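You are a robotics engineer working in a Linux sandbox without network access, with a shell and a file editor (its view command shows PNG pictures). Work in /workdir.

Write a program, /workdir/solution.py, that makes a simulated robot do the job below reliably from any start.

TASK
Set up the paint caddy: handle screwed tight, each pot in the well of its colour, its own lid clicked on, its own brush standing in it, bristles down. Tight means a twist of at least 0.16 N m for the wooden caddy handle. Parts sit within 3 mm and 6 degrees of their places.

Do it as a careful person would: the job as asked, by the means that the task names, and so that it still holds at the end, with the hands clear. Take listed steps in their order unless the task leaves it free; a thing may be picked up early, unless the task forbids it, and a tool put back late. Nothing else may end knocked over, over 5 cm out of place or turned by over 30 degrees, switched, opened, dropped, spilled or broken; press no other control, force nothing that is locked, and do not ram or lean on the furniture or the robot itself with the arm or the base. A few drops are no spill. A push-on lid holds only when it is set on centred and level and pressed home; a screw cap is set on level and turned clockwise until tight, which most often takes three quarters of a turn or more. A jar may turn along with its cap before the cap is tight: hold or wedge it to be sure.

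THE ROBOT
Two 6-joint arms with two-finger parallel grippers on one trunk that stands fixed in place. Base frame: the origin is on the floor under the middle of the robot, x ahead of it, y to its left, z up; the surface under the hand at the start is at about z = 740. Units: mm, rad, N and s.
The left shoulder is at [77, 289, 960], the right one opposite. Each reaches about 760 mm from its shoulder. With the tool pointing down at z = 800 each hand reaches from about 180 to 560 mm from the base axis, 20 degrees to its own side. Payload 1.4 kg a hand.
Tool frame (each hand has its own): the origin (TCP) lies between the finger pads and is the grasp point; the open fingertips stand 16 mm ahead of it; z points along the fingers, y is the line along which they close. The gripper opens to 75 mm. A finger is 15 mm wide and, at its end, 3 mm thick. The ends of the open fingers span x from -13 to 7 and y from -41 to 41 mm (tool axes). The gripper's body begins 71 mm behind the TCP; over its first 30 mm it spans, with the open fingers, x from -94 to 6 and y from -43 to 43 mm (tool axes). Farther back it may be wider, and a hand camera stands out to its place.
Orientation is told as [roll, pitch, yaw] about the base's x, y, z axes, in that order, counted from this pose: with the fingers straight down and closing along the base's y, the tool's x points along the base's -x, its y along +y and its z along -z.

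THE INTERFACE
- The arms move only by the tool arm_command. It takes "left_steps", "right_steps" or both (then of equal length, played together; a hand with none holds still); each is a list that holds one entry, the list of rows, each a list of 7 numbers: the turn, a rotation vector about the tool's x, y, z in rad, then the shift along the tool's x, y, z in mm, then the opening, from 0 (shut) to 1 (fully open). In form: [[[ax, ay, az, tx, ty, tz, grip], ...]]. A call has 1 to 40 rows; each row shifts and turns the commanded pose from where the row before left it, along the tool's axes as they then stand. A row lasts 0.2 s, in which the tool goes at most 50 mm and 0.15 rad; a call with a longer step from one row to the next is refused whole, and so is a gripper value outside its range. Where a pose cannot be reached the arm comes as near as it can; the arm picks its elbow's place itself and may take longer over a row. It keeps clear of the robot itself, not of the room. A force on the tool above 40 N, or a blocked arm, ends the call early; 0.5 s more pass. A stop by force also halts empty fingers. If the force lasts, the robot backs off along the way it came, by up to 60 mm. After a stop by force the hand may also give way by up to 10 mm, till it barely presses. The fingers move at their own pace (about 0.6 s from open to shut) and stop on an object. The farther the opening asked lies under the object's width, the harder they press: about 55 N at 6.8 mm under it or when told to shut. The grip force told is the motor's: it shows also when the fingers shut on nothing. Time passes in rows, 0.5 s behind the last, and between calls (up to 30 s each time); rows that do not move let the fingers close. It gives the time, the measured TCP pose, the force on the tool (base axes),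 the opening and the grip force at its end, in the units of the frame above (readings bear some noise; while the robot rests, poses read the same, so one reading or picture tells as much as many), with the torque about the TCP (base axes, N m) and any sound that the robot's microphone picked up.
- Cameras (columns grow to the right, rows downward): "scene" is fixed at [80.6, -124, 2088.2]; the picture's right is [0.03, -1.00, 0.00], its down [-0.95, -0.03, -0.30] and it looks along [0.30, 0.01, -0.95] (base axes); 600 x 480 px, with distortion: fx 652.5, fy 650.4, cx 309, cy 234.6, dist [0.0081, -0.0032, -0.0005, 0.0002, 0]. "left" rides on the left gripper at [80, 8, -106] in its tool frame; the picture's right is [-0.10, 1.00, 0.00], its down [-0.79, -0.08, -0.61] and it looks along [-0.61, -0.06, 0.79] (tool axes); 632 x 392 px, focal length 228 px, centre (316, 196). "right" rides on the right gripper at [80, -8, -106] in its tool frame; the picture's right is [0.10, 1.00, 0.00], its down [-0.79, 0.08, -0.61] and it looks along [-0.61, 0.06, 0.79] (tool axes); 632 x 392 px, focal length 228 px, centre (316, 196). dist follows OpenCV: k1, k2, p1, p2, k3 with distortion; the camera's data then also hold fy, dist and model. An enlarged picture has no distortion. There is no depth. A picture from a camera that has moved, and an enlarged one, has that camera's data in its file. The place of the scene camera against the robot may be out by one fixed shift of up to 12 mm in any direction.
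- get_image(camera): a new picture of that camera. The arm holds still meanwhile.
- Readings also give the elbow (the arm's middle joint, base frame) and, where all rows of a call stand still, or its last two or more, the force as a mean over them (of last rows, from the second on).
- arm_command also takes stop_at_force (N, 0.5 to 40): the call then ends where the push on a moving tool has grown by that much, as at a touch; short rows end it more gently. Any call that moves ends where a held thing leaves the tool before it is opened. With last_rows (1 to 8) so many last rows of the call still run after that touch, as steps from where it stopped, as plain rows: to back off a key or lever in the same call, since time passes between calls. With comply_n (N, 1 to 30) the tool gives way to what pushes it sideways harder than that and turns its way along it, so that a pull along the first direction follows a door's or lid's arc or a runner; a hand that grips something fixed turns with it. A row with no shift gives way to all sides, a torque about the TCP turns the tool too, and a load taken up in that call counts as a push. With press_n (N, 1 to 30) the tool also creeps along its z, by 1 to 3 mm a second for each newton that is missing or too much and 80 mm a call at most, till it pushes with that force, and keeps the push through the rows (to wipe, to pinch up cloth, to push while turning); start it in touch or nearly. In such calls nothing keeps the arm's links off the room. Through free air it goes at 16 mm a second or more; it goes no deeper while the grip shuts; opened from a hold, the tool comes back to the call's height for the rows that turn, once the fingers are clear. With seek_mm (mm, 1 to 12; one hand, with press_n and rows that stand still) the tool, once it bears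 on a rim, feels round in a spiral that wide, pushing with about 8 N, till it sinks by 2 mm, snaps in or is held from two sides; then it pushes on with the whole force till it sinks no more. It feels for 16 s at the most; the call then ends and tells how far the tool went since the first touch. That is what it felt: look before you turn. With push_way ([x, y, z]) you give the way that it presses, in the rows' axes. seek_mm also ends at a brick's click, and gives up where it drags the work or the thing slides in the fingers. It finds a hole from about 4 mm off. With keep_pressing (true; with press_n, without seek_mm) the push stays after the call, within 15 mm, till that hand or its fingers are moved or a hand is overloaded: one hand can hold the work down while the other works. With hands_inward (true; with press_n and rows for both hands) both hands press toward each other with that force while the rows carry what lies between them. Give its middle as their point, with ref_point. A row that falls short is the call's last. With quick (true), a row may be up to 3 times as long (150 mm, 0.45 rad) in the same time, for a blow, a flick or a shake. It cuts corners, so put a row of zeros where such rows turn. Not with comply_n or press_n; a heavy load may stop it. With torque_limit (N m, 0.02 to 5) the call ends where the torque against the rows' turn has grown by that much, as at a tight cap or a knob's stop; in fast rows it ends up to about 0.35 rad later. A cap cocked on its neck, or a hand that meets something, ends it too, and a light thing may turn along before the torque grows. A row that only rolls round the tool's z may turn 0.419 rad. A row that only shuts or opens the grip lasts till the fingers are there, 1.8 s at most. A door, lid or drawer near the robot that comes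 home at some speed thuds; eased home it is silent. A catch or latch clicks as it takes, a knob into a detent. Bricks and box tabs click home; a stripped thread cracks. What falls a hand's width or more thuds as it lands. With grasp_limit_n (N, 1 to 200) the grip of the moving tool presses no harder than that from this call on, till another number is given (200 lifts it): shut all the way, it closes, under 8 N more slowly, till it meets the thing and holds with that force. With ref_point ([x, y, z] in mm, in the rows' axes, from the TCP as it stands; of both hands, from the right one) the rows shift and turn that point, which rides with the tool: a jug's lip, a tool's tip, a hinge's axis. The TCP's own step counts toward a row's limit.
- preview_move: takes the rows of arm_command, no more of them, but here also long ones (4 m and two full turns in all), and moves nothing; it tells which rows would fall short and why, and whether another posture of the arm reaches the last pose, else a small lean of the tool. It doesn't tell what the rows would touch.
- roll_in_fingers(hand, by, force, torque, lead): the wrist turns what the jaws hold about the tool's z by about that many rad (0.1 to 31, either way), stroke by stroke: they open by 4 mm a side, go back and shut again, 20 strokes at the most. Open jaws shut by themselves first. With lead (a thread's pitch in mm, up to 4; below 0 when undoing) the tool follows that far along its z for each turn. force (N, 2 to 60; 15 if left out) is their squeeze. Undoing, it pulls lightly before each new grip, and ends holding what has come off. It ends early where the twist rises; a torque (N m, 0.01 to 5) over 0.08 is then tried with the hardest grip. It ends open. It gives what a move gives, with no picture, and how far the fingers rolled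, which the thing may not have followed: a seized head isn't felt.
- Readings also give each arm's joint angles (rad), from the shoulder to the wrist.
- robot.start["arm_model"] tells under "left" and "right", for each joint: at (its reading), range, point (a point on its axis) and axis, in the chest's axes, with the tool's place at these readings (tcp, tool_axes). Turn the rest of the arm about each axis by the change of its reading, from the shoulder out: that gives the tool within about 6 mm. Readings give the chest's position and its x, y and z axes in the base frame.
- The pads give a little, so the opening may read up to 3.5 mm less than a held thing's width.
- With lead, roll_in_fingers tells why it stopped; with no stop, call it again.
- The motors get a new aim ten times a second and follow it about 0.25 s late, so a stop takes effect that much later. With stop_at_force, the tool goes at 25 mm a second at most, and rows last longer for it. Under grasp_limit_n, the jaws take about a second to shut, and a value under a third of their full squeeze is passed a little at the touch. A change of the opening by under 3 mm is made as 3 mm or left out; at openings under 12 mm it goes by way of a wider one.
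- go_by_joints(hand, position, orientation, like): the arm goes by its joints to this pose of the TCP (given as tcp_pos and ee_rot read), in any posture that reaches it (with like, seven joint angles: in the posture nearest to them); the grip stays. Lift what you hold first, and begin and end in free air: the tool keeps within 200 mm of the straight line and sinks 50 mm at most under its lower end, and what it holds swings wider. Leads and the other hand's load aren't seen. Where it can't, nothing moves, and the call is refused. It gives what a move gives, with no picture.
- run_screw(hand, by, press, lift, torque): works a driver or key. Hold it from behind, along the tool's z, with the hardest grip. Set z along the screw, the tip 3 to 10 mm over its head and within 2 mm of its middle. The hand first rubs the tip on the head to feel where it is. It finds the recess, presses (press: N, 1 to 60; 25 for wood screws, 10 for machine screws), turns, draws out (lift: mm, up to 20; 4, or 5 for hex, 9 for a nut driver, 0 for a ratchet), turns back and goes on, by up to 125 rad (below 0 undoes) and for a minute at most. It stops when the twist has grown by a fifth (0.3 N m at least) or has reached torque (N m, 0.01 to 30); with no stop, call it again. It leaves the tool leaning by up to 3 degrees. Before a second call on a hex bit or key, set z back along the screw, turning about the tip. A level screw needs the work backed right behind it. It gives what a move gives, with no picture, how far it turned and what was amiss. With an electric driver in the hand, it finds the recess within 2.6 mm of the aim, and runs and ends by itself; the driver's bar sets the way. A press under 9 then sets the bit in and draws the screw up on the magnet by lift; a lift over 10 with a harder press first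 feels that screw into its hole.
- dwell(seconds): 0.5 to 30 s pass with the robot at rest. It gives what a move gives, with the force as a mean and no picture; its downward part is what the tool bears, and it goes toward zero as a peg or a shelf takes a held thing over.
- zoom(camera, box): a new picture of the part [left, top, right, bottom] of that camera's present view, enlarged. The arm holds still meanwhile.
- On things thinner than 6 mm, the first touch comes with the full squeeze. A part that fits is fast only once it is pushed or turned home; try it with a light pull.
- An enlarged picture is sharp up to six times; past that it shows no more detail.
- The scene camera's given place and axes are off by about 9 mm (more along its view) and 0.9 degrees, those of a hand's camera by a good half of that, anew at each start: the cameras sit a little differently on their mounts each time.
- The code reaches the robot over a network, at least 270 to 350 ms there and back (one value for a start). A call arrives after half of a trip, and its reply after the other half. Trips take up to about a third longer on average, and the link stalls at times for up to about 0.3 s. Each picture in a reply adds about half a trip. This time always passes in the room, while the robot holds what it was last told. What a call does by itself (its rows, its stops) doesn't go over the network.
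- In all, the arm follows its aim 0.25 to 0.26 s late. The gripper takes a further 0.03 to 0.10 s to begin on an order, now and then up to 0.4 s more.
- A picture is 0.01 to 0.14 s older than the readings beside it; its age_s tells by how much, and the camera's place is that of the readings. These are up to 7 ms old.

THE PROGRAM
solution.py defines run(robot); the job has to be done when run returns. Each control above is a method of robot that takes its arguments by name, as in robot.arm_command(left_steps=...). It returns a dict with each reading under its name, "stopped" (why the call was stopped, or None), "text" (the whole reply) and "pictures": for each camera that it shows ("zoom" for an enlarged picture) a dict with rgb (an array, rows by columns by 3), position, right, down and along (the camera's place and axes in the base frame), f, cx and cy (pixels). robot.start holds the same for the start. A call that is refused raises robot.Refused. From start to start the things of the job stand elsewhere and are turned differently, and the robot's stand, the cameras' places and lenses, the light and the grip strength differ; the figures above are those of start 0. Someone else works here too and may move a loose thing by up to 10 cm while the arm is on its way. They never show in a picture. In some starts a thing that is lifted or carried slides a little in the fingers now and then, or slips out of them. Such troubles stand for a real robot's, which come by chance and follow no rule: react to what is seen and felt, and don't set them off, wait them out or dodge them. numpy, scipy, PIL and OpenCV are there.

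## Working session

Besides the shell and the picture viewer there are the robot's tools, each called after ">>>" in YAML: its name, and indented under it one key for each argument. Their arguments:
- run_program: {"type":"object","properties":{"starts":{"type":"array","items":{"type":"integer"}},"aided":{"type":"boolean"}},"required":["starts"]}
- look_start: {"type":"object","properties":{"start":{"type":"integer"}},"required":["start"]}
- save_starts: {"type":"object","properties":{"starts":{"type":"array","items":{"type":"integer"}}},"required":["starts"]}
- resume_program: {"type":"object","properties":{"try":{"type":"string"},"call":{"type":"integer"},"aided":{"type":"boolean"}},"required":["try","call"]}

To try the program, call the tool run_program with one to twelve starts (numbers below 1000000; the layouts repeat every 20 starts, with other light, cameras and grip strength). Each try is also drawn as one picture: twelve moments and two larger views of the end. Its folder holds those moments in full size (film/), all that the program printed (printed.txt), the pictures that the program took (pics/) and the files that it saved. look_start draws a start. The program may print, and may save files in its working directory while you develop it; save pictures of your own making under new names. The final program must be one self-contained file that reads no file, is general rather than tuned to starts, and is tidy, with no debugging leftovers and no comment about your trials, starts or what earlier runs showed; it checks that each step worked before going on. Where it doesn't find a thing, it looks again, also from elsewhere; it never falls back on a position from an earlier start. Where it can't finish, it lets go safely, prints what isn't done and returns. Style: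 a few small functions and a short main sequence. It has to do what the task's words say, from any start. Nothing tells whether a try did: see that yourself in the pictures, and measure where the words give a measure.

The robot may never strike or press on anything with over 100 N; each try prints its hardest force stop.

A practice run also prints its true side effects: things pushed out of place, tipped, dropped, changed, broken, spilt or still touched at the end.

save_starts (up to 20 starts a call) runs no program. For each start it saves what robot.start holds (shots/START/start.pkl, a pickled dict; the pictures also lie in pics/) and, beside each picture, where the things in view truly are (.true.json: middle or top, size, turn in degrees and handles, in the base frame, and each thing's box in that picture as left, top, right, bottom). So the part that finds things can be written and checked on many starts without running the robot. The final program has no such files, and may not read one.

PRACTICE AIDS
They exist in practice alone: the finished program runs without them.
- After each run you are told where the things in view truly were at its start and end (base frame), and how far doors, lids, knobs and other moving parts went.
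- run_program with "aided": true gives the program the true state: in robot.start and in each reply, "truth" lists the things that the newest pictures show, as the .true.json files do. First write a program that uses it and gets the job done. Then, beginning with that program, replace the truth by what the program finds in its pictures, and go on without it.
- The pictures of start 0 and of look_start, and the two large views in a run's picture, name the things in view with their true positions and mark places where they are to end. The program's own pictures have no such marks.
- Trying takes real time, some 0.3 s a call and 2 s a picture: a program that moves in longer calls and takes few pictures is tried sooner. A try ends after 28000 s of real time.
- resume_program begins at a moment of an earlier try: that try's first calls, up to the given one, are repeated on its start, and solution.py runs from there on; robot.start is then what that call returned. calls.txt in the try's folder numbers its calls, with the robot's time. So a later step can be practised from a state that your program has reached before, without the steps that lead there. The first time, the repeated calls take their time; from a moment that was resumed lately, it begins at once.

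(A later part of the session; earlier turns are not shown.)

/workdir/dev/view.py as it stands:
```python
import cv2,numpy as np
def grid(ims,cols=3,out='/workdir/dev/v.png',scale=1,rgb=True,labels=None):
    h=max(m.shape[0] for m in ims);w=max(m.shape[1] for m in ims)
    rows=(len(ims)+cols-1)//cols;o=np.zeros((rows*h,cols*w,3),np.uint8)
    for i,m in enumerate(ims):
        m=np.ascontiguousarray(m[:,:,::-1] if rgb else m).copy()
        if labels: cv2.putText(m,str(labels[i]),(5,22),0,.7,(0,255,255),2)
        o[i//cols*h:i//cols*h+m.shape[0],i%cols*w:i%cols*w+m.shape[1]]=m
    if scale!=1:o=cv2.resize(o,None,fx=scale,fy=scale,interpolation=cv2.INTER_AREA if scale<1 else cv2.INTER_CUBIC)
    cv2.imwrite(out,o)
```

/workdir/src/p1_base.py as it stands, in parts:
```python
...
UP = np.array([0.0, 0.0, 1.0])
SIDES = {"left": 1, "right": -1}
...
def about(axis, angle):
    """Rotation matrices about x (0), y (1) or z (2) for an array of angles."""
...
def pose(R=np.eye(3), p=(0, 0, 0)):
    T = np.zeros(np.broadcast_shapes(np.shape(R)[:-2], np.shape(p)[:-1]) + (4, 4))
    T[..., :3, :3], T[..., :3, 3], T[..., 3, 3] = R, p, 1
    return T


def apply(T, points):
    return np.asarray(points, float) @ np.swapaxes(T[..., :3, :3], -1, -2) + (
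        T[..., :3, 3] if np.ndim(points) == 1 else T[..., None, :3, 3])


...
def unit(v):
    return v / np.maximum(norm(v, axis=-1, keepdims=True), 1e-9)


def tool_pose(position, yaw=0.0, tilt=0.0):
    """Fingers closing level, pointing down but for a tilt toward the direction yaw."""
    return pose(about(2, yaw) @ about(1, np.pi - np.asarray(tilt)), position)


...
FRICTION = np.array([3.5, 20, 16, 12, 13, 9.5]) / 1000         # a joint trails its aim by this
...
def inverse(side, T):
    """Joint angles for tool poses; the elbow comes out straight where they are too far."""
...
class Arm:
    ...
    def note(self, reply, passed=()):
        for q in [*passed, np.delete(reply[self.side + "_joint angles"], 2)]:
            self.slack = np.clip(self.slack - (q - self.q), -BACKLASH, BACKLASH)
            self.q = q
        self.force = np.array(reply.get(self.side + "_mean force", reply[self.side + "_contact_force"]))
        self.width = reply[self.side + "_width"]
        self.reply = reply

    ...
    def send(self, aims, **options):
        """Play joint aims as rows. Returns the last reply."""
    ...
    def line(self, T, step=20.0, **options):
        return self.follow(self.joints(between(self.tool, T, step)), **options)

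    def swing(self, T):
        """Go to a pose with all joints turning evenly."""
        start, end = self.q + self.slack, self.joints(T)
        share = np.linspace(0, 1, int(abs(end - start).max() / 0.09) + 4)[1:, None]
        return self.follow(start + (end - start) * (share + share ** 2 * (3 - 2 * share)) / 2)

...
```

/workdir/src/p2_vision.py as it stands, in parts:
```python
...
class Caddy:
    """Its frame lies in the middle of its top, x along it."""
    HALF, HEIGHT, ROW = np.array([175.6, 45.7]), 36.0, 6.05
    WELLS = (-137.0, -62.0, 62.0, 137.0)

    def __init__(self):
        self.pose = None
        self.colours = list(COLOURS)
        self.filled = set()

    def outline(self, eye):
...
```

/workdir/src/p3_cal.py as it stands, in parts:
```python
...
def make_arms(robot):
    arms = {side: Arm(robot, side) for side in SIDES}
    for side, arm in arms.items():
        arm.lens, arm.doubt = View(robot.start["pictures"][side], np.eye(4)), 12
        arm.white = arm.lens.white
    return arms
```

```bash
cd /workdir; cat runs/006*/printed.txt; cd dev;  python3 -c "
from view import *;import pickle
tr,log=pickle.load(open('../runs/006_start3/log.pkl','rb'))
L=[e for e in log if e['tag']!='fz']
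grid([e['rgb'] for e in L],3,labels=[e['tag'] for e in L],scale=.8)
"
```

```text
cal left 169 0.99 [  3.93 -14.81  -2.68  -0.02  -0.02   0.05]
cal left 247 0.99 [-13.68   2.63  -5.5   -0.01   0.02   0.  ]
cal left 211 0.98 [ 2.03  1.39 -0.43 -0.   -0.   -0.  ]
cal left 199 1.0 [-0.57 -1.03  0.73 -0.01  0.    0.  ]
cal left 167 1.03 [ 3.26 -1.61 -0.43 -0.   -0.   -0.  ]
cal left 247 1.0 [-1.35 -1.23 -2.97 -0.01  0.01  0.  ]
cal left 261 1.0 [ 1.54  0.01 -0.04  0.   -0.   -0.  ]
cal left 250 1.0 [ 0.41 -0.64 -0.68 -0.   -0.   -0.  ]
cal left 160 0.99 [ 0.17  1.09  0.79 -0.    0.    0.  ]
cal left 183 0.97 [ 0.51  0.31  0.88  0.   -0.   -0.  ]
    [1.5 0.8 1.4 1.5 0.6 2.  0.5 0.7 0.9 0.8] [-0.28  0.5   0.16  1.29 -0.46 -3.22] [ 2.5 -0.7  5.9] [-0.1  4.2 -2.6  2.9] [ 0.25 -1.24]
cal right 158 0.99 [11.8  -4.2  -5.65 -0.03 -0.   -0.03]
cal right 216 0.98 [ 4.98 -2.08 -1.52 -0.   -0.01 -0.  ]
cal right 119 0.99 [-3.22 -0.97  6.16  0.    0.    0.  ]
cal right 203 1.0 [ 1.74 -0.88  0.18 -0.   -0.01 -0.  ]
cal right 291 1.0 [-1.8  -1.25  0.11  0.   -0.    0.01]
cal right 306 0.99 [ 0.96  2.12  0.65  0.    0.   -0.  ]
cal right 223 1.01 [-1.41  0.02  0.14 -0.01  0.    0.  ]
cal right 250 0.99 [-0.48 -1.63 -0.26 -0.    0.    0.  ]
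cal right 173 0.99 [-0.77  0.28  0.14 -0.    0.01  0.  ]
cal right 179 0.99 [-1.    0.21  0.45  0.    0.01  0.  ]
    [1.3 0.7 0.8 1.1 1.8 2.7 0.9 1.  0.5 1.4] [ 0.27  0.03 -0.19 -0.11 -0.48 -1.52] [ 2.8 -3.9 11.4] [-0.1  1.3 -3.   3.4] [ 0.14 -0.69]
(0, 0, -20) [-1.5 -0.8 -3.3  0.8] [-0.5  2.5  3.2  1.1] [ 0.7 -2.2 -4.1  1.1]
(3, 0, 0) [-1.   2.   1.1  0.5] [ 2.2 -0.9  1.2  0.3] [ 1.  -2.4  1.4  0.7]
(-2, 0, 0) [-0.9  0.4  0.7  0.3] [-1.6 -0.1 -3.1  0.6] [1.  0.7 2.8 0.4]
(0, 2, 0) [-0.4 -1.4 -2.9  0.7] [-0.  -0.1  3.4  0.6] [-0.2  0.1 -2.8  0.3]
(0, -3, 0) [-1.   3.8  2.7  1. ] [-0.2 -1.8 -2.4  0.7] [1.3 0.8 2.3 0.7]
(0, 0, 2) [-0.4 -0.2 -1.3  0.2] [0.5 0.3 0.3 0.1] [-0.5 -0.3  0.6  0.2]
(1, 1, -1) [-1.  -0.1 -3.   0.6] [ 1.6 -1.8  2.5  0.9] [-1.4  0.2 -2.9  0.7]
(-10, 5, 0) [ 2.3 -1.   3.5  0.9] [-1.9 -0.9 -4.1  0.9] [0.3 3.2 3.8 0.9]
(30, 0, 0) [-0.5  1.1 -2.   0.5] [-0.7 -1.4  0.8  0.5] [-0.   1.  -1.7  0.5]
(0, 0, 10) [-0.3 -0.2  2.6  0.5] [ 0.3  0.4 -2.3  0.6] [-0.2 -0.1  1.2  0.2]
```

View /workdir/dev/v.png

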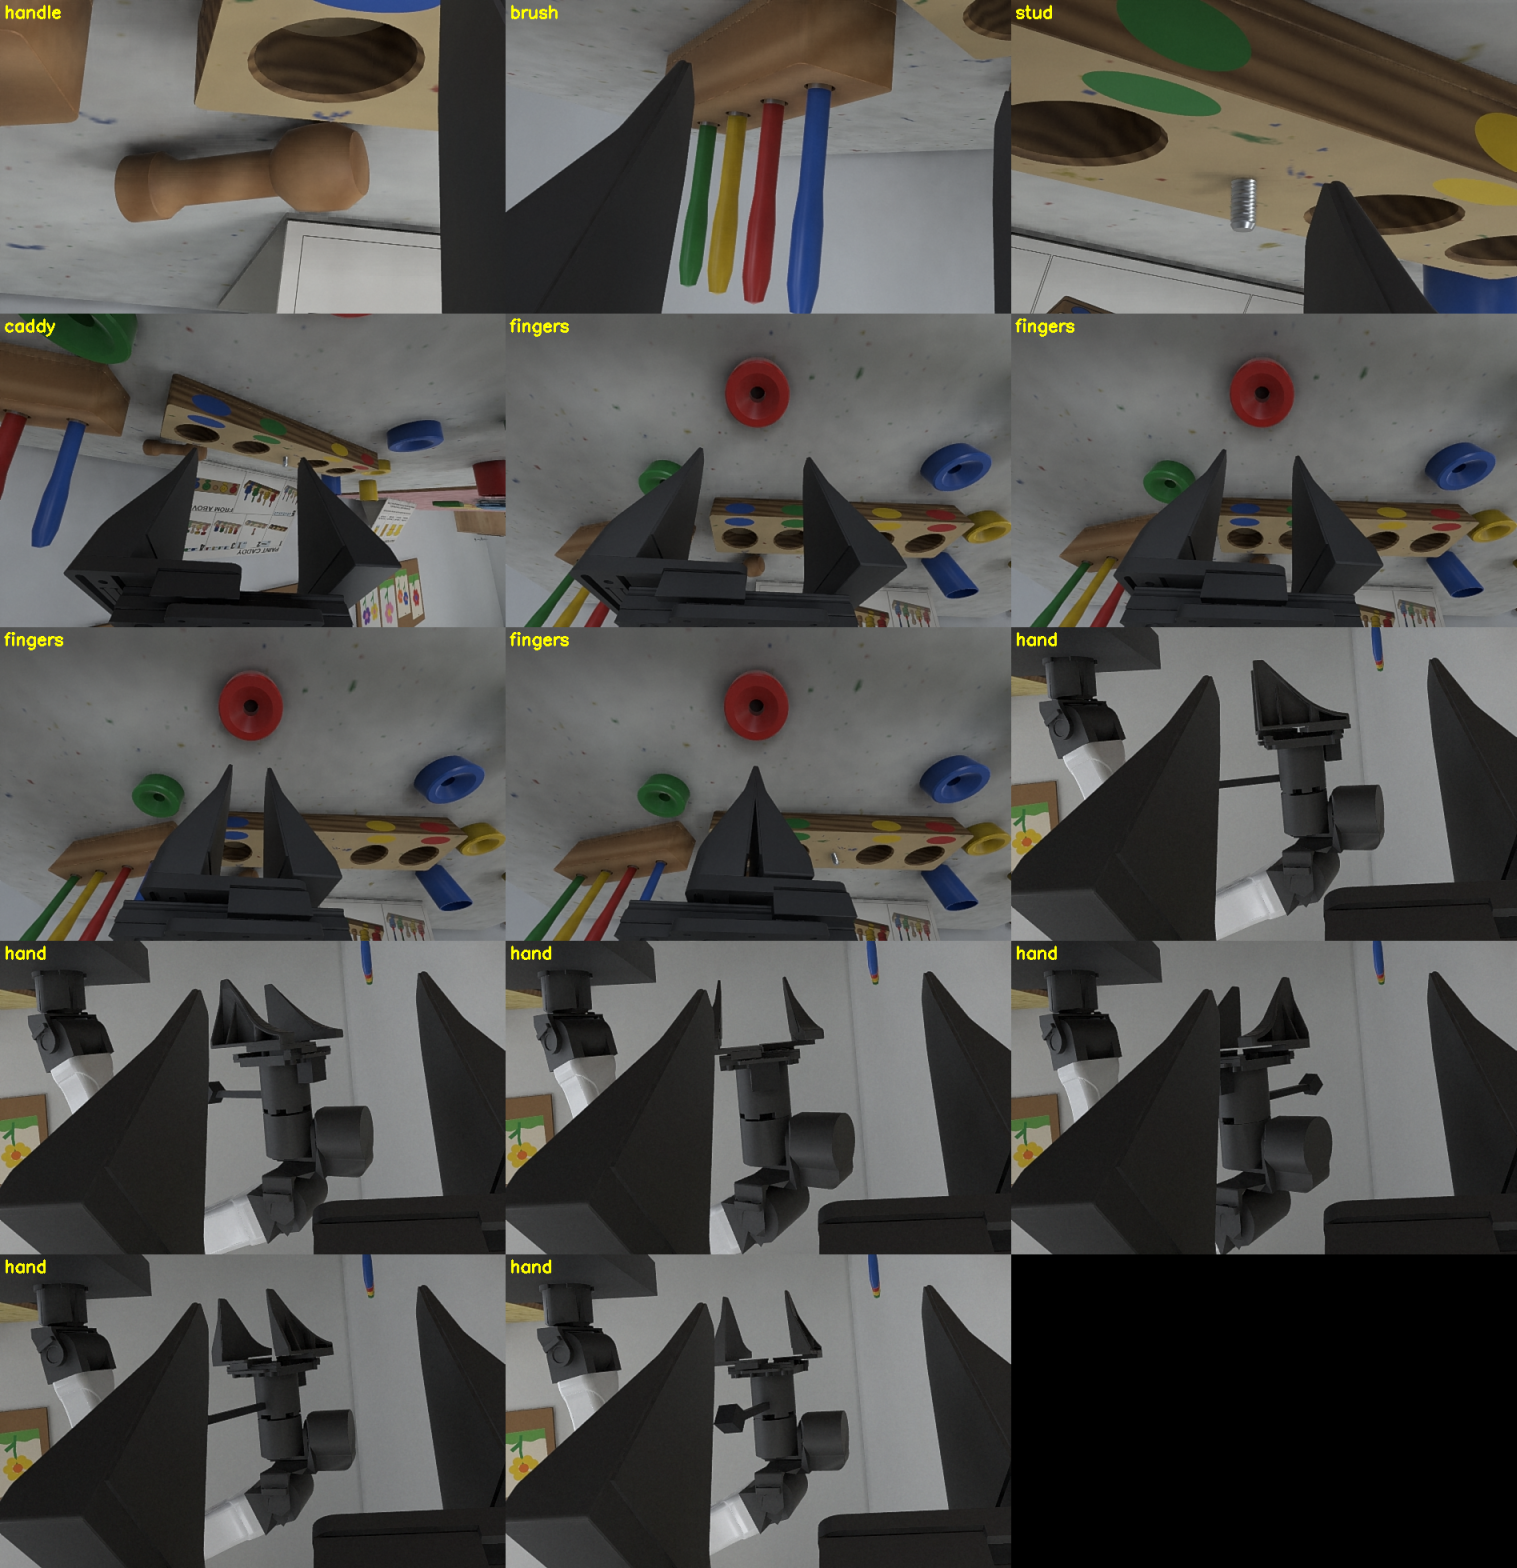

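```bash
cd /workdir/dev; cat > t.py <<'E'
import sys;sys.path.insert(0,'../src')
from p1_base import *
import pickle;from view import *
tr,log=pickle.load(open('../runs/006_start3/log.pkl','rb'))
def rect(e,O,A,ra,rb,res,B=None,step=10):
    O=np.array(O,float);A=np.array(A,float)
    if B is None:B=unit(np.cross(A,e['T'][:3,3]-O))
    a,b=np.meshgrid(np.arange(*ra,res),np.arange(*rb,res));X=O+a[...,None]*A+b[...,None]*B
    v=(X-e['T'][:3,3])@e['T'][:3,:3];u=(v[...,:2]/v[...,2:]*e['f']+e['c']).astype(np.float32)
    im=cv2.remap(e['rgb'],u[...,0],u[...,1],cv2.INTER_CUBIC);im=(255*(im/255.)**.7).astype(np.uint8);o=im.copy()
    for x in range(-300,300,step):
        i=int(round((x-ra[0])/res));j=int(round((x-rb[0])/res));c=(255,0,0) if x==0 else (0,255,255) if x%50==0 else (0,0,255)
        cv2.line(o,(i,0),(i,9999),c);cv2.line(o,(0,j),(9999,j),c)
    return cv2.addWeighted(im,.7,o,.3,0)
if __name__=='__main__':
  a=np.radians(-54)
  ims=[rect(log[0],[638,-109,757],[np.cos(a),np.sin(a),0],(-80,80),(-25,25),.125),rect(log[1],[516,-215,740],UP,(0,160),(-25,25),.125),rect(log[2],[493+6.05*np.sin(np.radians(87)),29+.3,776],UP,(-20,140),(-25,25),.125)]
  e=log[2];c=np.array([493,29,776.]);R=about(2,np.radians(-87))
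  ims[2][:,500:1280]=rect(e,c+R@[60,-45.7,0],R[:,0],(-50,47.5),(-5,45),.125,B=-UP)
  grid(ims,1)
E
python3 t.py; cp t.py rect.py
```

```text
(no output)
```

View /workdir/dev/v.png

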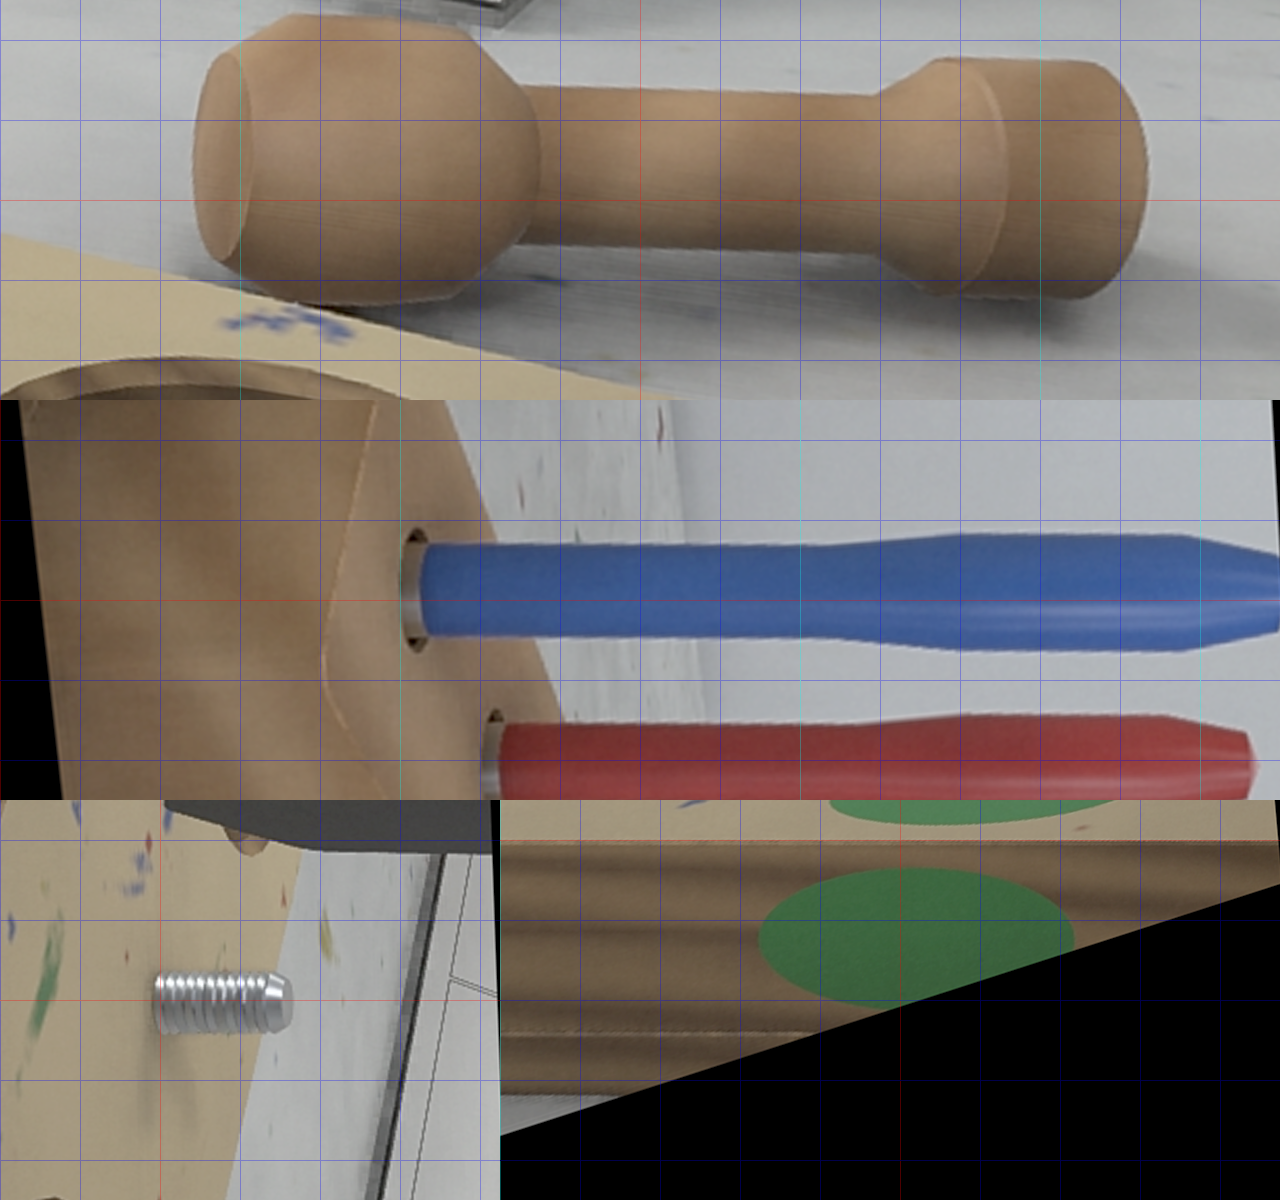

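```bash
cd /workdir/dev; cat > t.py <<'E'
from rect import *
H=[e for e in log if e['tag']=='hand']
ims=[]
for e,(O,A) in zip([H[0],H[2],H[5]],[([0,37.5,0],0),([0,0,0],1),([0,0,0],1)]):
    T=e['other']['right'][0]
    print(apply(inv(T),e['T'][:3,3]))
    im=rect(e,apply(T,O),T[:3,A],(-160,110),(-30,290),.42,B=-T[:3,2],step=10)
    ims.append(im)
grid(ims,3)
E
python3 t.py
```

```text
[ 22.37363924 485.09486686 -54.73947003]
[-485.14059109   24.75128394  -50.14980562]
[464.92867984 149.37959062 -60.3506965 ]
```

View /workdir/dev/v.png

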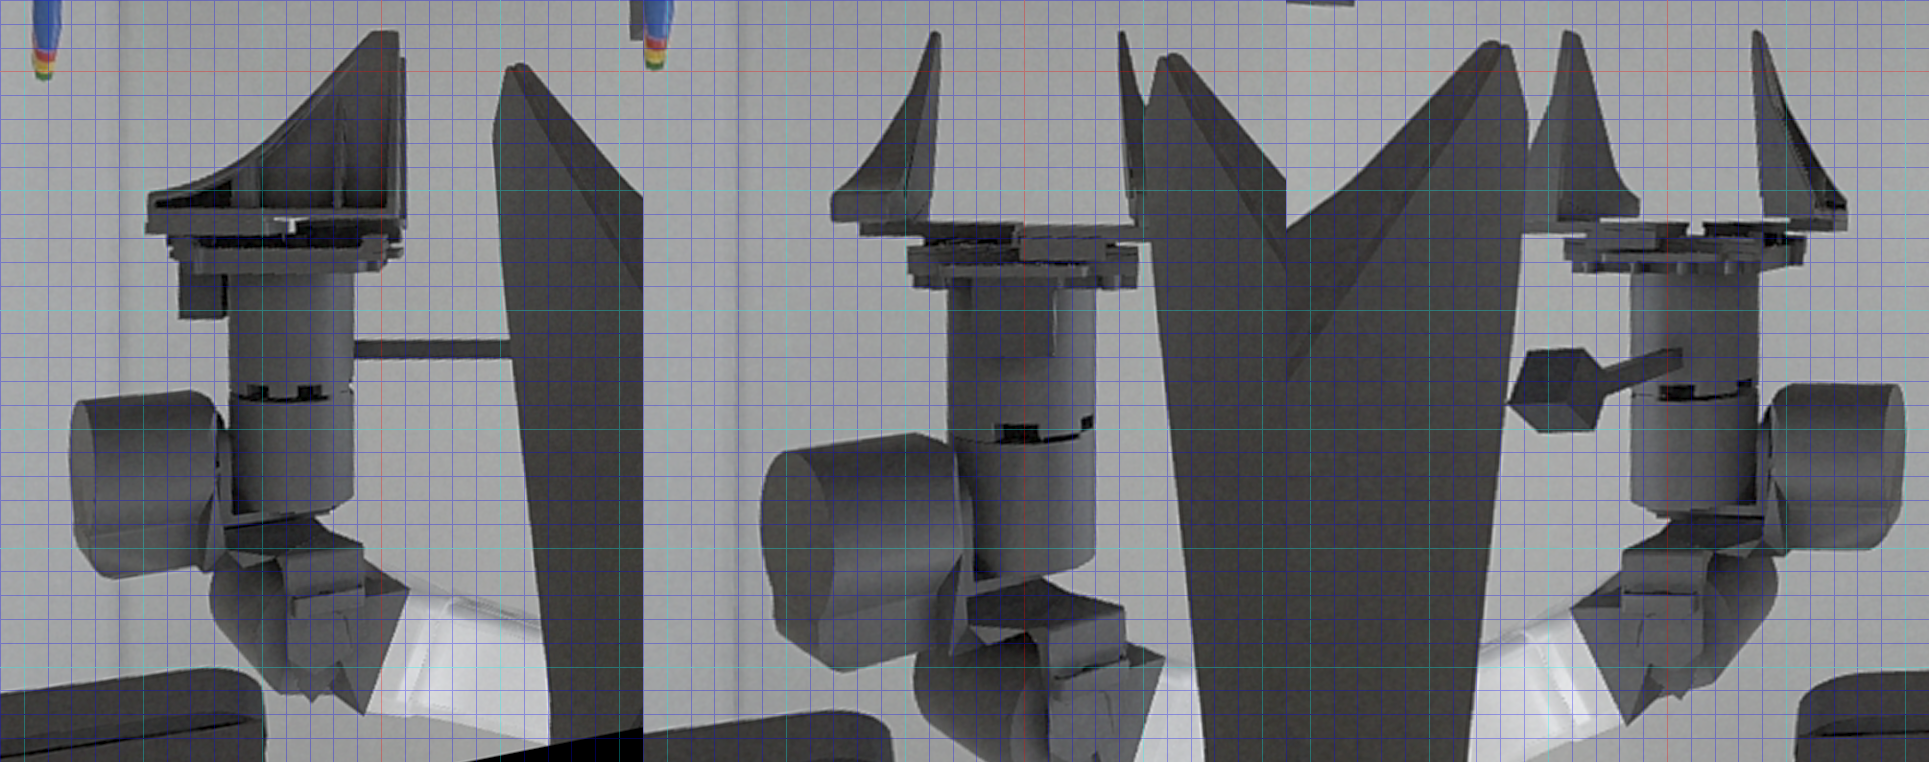

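```bash
cd /workdir/src; sed -i 's/45.7\]), 36.0, 6.05/45.7]), 32.0, 6.05/' p2_vision.py; cat > ../dev/e3.py <<'E'

import pickle
def run(robot):
    arms=make_arms(robot);log=[]
    for a in arms.values():
        s=SIDES[a.side]
        a.swing(tool_pose([480,250*s,960],0,.5))
        q0=a.aim.copy();L=[]
        def go(xs,still=2):
            r=a.send([q0+x*FRICTION for x in xs]+[q0+xs[-1]*FRICTION]*still);a.note(r)
            T=pose(Rotation.from_euler('xyz',r[a.side+'_ee_rot']).as_matrix()@about(1,np.pi),r[a.side+'_tcp_pos'])
            L.append((xs[-1],a.q-q0,inverse(a.side,T)-q0))
        for x in np.r_[np.arange(0,2,.2),np.arange(2,-2,-.2),np.arange(-2,2.01,.2)]: go([x],1)
        x=2
        for d in [1,1.5,2,2.5,3]:
            go([x-d]);go([],0) if 0 else go([x-d]);go(list(np.linspace(x-d,x+.5,6)));x+=.5;go([x])
        for d in [1,1.5,2,2.5,3]:
            go(list(np.linspace(x,x-d,5)));go([x-d]);go(list(np.linspace(x-d,x+.5,6)));x+=.5;go([x])
        log.append(L)
    pickle.dump(log,open('log.pkl','wb'))
E
cat p1_base.py p2_vision.py p3_cal.py ../dev/e3.py > ../solution.py; python3 -c "import matplotlib; print(matplotlib.__version__)"
```

```text
Traceback (most recent call last):
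  File "<string>", line 1, in <module>
    import matplotlib; print(matplotlib.__version__)
    ^^^^^^^^^^^^^^^^^
ModuleNotFoundError: No module named 'matplotlib'
```

>>> run_program:
  starts: [3]

```text
start 3: the program ran to its end; ended at 280 s after 184 calls; force stops 0; side effects: none; picture: runs/007_start3/film.png
truly, at the start (base frame, mm): paint caddy middle [493.0, 29.0, 764.0], turned -87.0 degrees; red paint pot middle [330.0, 402.0, 771.0], turned 50.0 degrees; red chubby brush middle [532.0, -258.0, 822.0], turned -69.0 degrees; yellow paint pot middle [579.0, 453.0, 771.0], turned -60.0 degrees; yellow chubby brush middle [549.0, -301.0, 822.0], turned -69.0 degrees; green paint pot middle [277.0, 184.0, 771.0], turned 11.0 degrees; green chubby brush middle [565.0, -344.0, 822.0], turned -69.0 degrees; blue paint pot middle [586.0, 273.0, 771.0], turned 176.0 degrees; blue chubby brush middle [516.0, -215.0, 822.0], turned -69.0 degrees; wooden caddy handle middle [638.0, -109.0, 757.0], turned -54.0 degrees; red funnel lid middle [309.0, -100.0, 751.0], turned 134.0 degrees; yellow funnel lid middle [473.0, 262.0, 751.0], turned 53.0 degrees; green funnel lid middle [425.0, -205.0, 751.0], turned 43.0 degrees; blue funnel lid middle [371.0, 135.0, 751.0], turned -137.0 degrees; brush block middle [541.0, -280.0, 764.0], turned -69.0 degrees
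truly, at the end (base frame, mm): paint caddy middle [493.0, 29.0, 764.0], turned -87.0 degrees; red paint pot middle [330.0, 402.0, 771.0], turned 50.0 degrees; red chubby brush middle [532.0, -258.0, 822.0], turned -69.0 degrees; yellow paint pot middle [579.0, 453.0, 771.0], turned -60.0 degrees; yellow chubby brush middle [549.0, -301.0, 822.0], turned -69.0 degrees; green paint pot middle [277.0, 184.0, 771.0], turned 11.0 degrees; green chubby brush middle [565.0, -344.0, 822.0], turned -69.0 degrees; blue paint pot middle [586.0, 273.0, 771.0], turned 176.0 degrees; blue chubby brush middle [516.0, -215.0, 822.0], turned -69.0 degrees; wooden caddy handle middle [638.0, -109.0, 757.0], turned -54.0 degrees; red funnel lid middle [309.0, -100.0, 751.0], turned 134.0 degrees; yellow funnel lid middle [473.0, 262.0, 751.0], turned 53.0 degrees; green funnel lid middle [425.0, -205.0, 751.0], turned 43.0 degrees; blue funnel lid middle [371.0, 135.0, 751.0], turned -137.0 degrees; brush block middle [541.0, -280.0, 764.0], turned -69.0 degrees; leaflet middle [815.0, 142.0, 873.0], turned -90.0 degrees
```

```bash
cd /workdir/dev; cat > t.py <<'E'
import sys;sys.path.insert(0,'../src')
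from p1_base import *
import pickle,glob;from view import *
log=pickle.load(open(glob.glob('../runs/007*/log.pkl')[0],'rb'))
ims=[]
for L in log:
  for j in range(6):
    x=np.array([e[0] for e in L]);y=np.array([e[2][j] for e in L])/FRICTION[j]
    im=np.full((330,300,3),255,np.uint8)
    P=lambda a,b:(int(100+a*27),int(230-b*27))
    for k in range(-3,9): cv2.line(im,P(k,-4),P(k,9),(220,220,220));cv2.line(im,P(-4,k),P(9,k),(220,220,220))
    cv2.line(im,P(-4,-4),P(9,9),(150,150,150))
    for i in range(len(x)-1):
        c=(255,0,0) if i<50 else (0,150,0) if i<70 else (0,0,255)
        cv2.line(im,P(x[i],y[i]),P(x[i+1],y[i+1]),c);cv2.circle(im,P(x[i+1],y[i+1]),2,c,-1)
    ims.append(im)
grid(ims,6)
E
python3 t.py
```

```text
(no output)
```

View /workdir/dev/v.png

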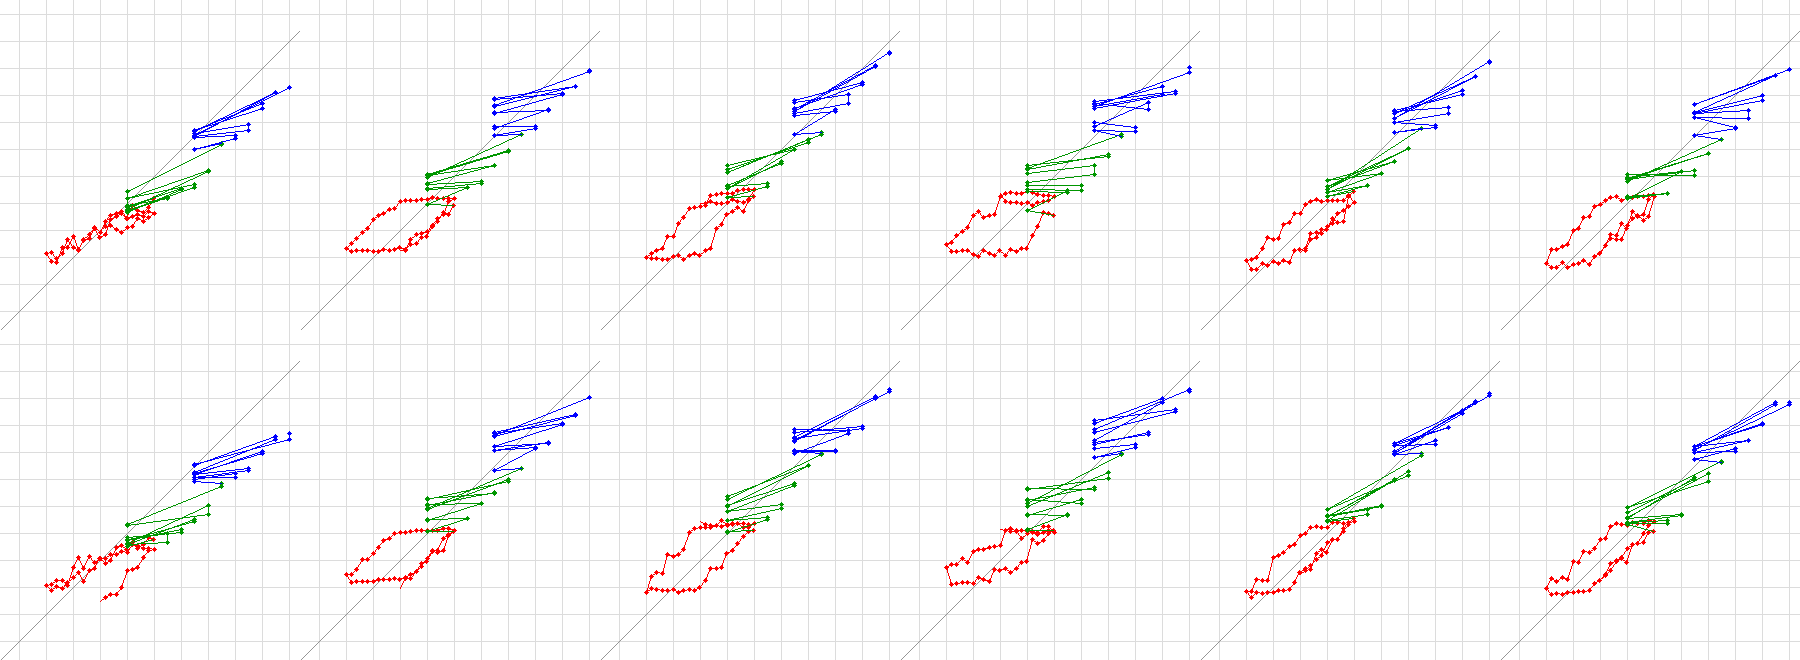

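```bash
cd /workdir; ls; ls src dev runs; cat src/p1_base.py
```

```text
dev
pics
runs
shots
solution.py
src
start0
dev:
e1.py
e2.py
e3.py
err.py
fitall.py
intr.py
k.py
kin.py
m.py
mont0.png
mont1.png
mont2.png
mont3.png
obs1.pkl
obs21.pkl
obs41.pkl
rect.py
t.py
v.png
view.py
vis.py

runs:
002_start1
003_start10
004_start1
005_start1
005_start21
005_start41
006_start3
007_start3

src:
p1_base.py
p2_vision.py
p3_cal.py
"""Set up the paint caddy: handle, pots, lids, brushes.

Each arm first calibrates itself on the caddy. Parts are found by fitting their outlines in the
hand cameras' pictures, moved with planned tilted grasps, and checked after every step.
Units: mm, rad, N. Poses are 4 x 4 matrices in the base frame.
"""
import cv2
import numpy as np
from numpy.linalg import inv, norm
from scipy.ndimage import uniform_filter1d
from scipy.spatial.transform import Rotation

TABLE = 740.0
UP = np.array([0.0, 0.0, 1.0])
SIDES = {"left": 1, "right": -1}
COLOURS = ("red", "yellow", "green", "blue")


class Trouble(Exception):
    """A step did not work out."""


# ---------------------------------------------------------------- geometry

def rot(vector):
    return Rotation.from_rotvec(np.array(vector, float)).as_matrix()


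def rotvec(matrix):
    return Rotation.from_matrix(matrix).as_rotvec()


def about(axis, angle):
    """Rotation matrices about x (0), y (1) or z (2) for an array of angles."""
    i, j = (axis + 1) % 3, (axis + 2) % 3
    R = np.zeros(np.shape(angle) + (3, 3))
    R[..., axis, axis] = 1
    R[..., i, i] = R[..., j, j] = np.cos(angle)
    R[..., j, i] = np.sin(angle)
    R[..., i, j] = -np.sin(angle)
    return R


def pose(R=np.eye(3), p=(0, 0, 0)):
    T = np.zeros(np.broadcast_shapes(np.shape(R)[:-2], np.shape(p)[:-1]) + (4, 4))
    T[..., :3, :3], T[..., :3, 3], T[..., 3, 3] = R, p, 1
    return T


def apply(T, points):
    return np.asarray(points, float) @ np.swapaxes(T[..., :3, :3], -1, -2) + (
        T[..., :3, 3] if np.ndim(points) == 1 else T[..., None, :3, 3])


def shifted(T, offset):
    return pose(T[..., :3, :3], T[..., :3, 3] + offset)


def nudged(T, x):
    """The pose moved by a shift and a rotation vector along its own axes."""
    return T @ pose(rot(x[3:]), x[:3])


def difference(A, B):
    """The inverse of nudged: what takes pose A to pose B."""
    D = inv(A) @ B
    return np.concatenate([D[..., :3, 3], rotvec(D[..., :3, :3])], -1)


def unit(v):
    return v / np.maximum(norm(v, axis=-1, keepdims=True), 1e-9)


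def tool_pose(position, yaw=0.0, tilt=0.0):
    """Fingers closing level, pointing down but for a tilt toward the direction yaw."""
    return pose(about(2, yaw) @ about(1, np.pi - np.asarray(tilt)), position)


def between(A, B, step=20.0, turn=0.1):
    """Poses along the straight way from A to B, without A."""
    x = difference(A, B)
    n = int(max(norm(x[:3]) / step, norm(x[3:]) / turn)) + 1
    return np.array([nudged(A, x * k / n) for k in range(1, n + 1)])


def jacobian(f, x, steps):
    value = f(x)
    return value, np.column_stack([(f(x + d) - value) / d.sum() for d in np.diag(steps)])


# ---------------------------------------------------------------- the arms

LOW = np.array([-2.5, -1.45, 0.5, -1.48, 0.15, -2.0])
HIGH = np.array([2.9, 2.0, 2.95, 1.48, 3.0, 2.0])
WRIST = np.array([-44.0, 0.0, -166.3])                         # in the tool frame
FRICTION = np.array([3.5, 20, 16, 12, 13, 9.5]) / 1000         # a joint trails its aim by this
BACKLASH = np.radians([0.15, 0.08, 0.03, 0.05, 0.12, 0.05])
SAG = np.radians([0, 1.2, 0.6, 4.5, 5.5, 0]) / 1000            # per mm of the hand's lever


def frames(side, q):
    """Tool pose, and a point and the axis of each joint, for joint angles q."""
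    s = SIDES[side]
    q = np.moveaxis(np.asarray(q, float), -1, 0)
    links = [about(2, -s * q[0])]
    for axis, angle in ((1, q[1]), (1, q[2]), (1, q[3]), (0, -s * q[4]), (1, q[5])):
        links.append(links[-1] @ about(axis, angle))
    points = [np.broadcast_to([60.0, 300.0 * s, 960.0], q.shape[1:] + (3,))]
    for R, length in zip(links, ([20, 0, 0], [0, 0, 264], [-60, 0, 245], [0, 0, 74], [0, 0, 0])):
        points.append(points[-1] + R @ np.array(length, float))
    axes = [R[..., k] * sign for R, k, sign in zip(links, (2, 1, 1, 1, 0, 1), (-s, 1, 1, 1, -s, 1))]
    R = links[-1] @ about(0, s * np.pi / 2)
    return pose(R, points[-1] - R @ WRIST), np.stack(points, -2), np.stack(axes, -2)


def forward(side, q):
    return frames(side, q)[0]


def inverse(side, T):
    """Joint angles for tool poses; the elbow comes out straight where they are too far."""
    s = SIDES[side]
    x, y, height = np.moveaxis(apply(T, WRIST) - [60, 300 * s, 960], -1, 0)
    swing = np.arctan2(y, x)
    R = about(2, -swing) @ T[..., :3, :3]
    pitch = np.arctan2(R[..., 0, 2], R[..., 2, 2]) % (2 * np.pi)
    yaw = np.arccos(np.clip(-s * R[..., 1, 2], -1, 1))
    rest = about(0, s * yaw) @ about(1, -pitch) @ R
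    out, up = np.hypot(x, y) - 20 - 74 * np.sin(pitch), height - 74 * np.cos(pitch)
    fore = np.hypot(60, 245)
    bend = np.arccos(np.clip((out ** 2 + up ** 2 - 264 ** 2 - fore ** 2) / (528 * fore), -1, 1))
    lift = np.arctan2(out, up) - np.arctan2(fore * np.sin(bend), 264 + fore * np.cos(bend))
    elbow = bend + np.arctan2(60, 245)
    roll = np.arctan2(-rest[..., 2, 0], rest[..., 0, 0])
    return np.stack([-s * swing, lift, elbow, pitch - lift - elbow, yaw, roll], -1)


class Arm:
    """One arm, moved by true poses: offsets, sag, backlash and friction are allowed for."""

    def __init__(self, robot, side):
        self.robot, self.side = robot, side
        self.errors = np.zeros(18)        # joint offsets, camera seat, sag, base shift and lean
        self.slack = np.zeros(6)
        self.way = np.zeros(6)
        self.q = np.delete(robot.start[side + "_joint angles"], 2)
        self.note(robot.start)
        self.aim = self.q.copy()
        self.opening = 75.0
        self.load = None
        self.mount = inv(forward(side, self.q)) @ camera_pose(robot.start["pictures"][side])

    def note(self, reply, passed=()):
        for q in [*passed, np.delete(reply[self.side + "_joint angles"], 2)]:
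            self.slack = np.clip(self.slack - (q - self.q), -BACKLASH, BACKLASH)
            self.q = q
        self.force = np.array(reply.get(self.side + "_mean force", reply[self.side + "_contact_force"]))
        self.width = reply[self.side + "_width"]
        self.reply = reply

    def bending(self, q, errors):
        """True joint angles less their readings, backlash aside."""
        T, points, axes = frames(self.side, q)
        lever = np.cross(apply(T, [-35, 0, -100])[..., None, :] - points, -UP)
        return errors[:6] + SAG * (1 + errors[12]) * (lever * axes).sum(-1)

    def base(self, errors):
        shoulder = pose(p=[60, 300 * SIDES[self.side], 960])
        return nudged(shoulder, [*errors[13:], 0]) @ inv(shoulder)

    def at(self, q, errors=None):
        """The tool's true pose at these joint readings."""
        errors = self.errors if errors is None else errors
        return self.base(errors) @ forward(self.side, q + self.bending(q, errors))

    @property
    def tool(self):
        return self.at(self.q + self.slack)

    @property
    def eye(self):
        """The camera's true pose in the tool frame."""
        return nudged(self.mount, self.errors[6:12])

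    def joints(self, T):
        q = inverse(self.side, inv(self.base(self.errors)) @ T)
        return q - self.bending(q, self.errors)

    def room(self, T):
        """How far the nearest joint is from its limit at these poses; below 0 is out of reach."""
        q = self.joints(T)
        return np.minimum(q - LOW, HIGH - q).min(-1)

    def send(self, aims, **options):
        """Play joint aims as rows. Returns the last reply."""
        poses = forward(self.side, np.vstack([self.aim, aims]))
        rows = []
        for A, B in zip(poses, poses[1:]):
            parts = between(A, B, 48, 0.145)
            rows += [[*x[3:], *x[:3], self.opening / 75]
                     for x in difference(np.concatenate([[A], parts[:-1]]), parts).tolist()]
        for first in range(0, len(rows), 40):
            reply = self.robot.arm_command(**{self.side + "_steps": [rows[first:first + 40]]}, **options)
            if reply["stopped"] or "out of reach" in reply["text"]:
                self.note(reply)
                self.aim, self.way = self.q.copy(), np.zeros(6)
                return reply
        self.aim = np.array(aims[-1])
        return reply

    def follow(self, path, still=2, **options):
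        """Move through joint angles, leading each joint by its friction."""
        lead, slack, last, aims, passed = self.aim - self.q, self.slack, self.q + self.slack, [], []
        bias = lead - self.way * FRICTION
        for q in path:
            moving = abs(q - last) > 0.0007
            self.way = np.where(moving, np.sign(q - last), self.way)
            slack = np.where(moving, -self.way * BACKLASH, slack)
            last = np.where(moving, q, last)
            passed.append(last - slack)
            aims.append(passed[-1] + bias + self.way * FRICTION)
        reply = self.send(aims + aims[-1:] * still, **options)
        if not reply["stopped"]:
            self.note(reply, passed[:-1])
        return reply

    def line(self, T, step=20.0, **options):
        return self.follow(self.joints(between(self.tool, T, step)), **options)

    def swing(self, T):
        """Go to a pose with all joints turning evenly."""
        start, end = self.q + self.slack, self.joints(T)
        share = np.linspace(0, 1, int(abs(end - start).max() / 0.09) + 4)[1:, None]
        return self.follow(start + (end - start) * (share + share ** 2 * (3 - 2 * share)) / 2)

    def settle(self, T, within=1.0):
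        for _ in range(4):
            if norm(self.tool[:3, 3] - T[:3, 3]) < within:
                break
            self.line(T)

    def grip(self, opening, **options):
        self.opening = float(np.clip(opening, 0, 75))
        self.note(self.send([self.aim] * 2, **options))


def camera_pose(picture):
    axes = np.column_stack([picture[k] for k in ("right", "down", "along")])
    return pose(Rotation.from_matrix(axes).as_matrix(), picture["position"])
```

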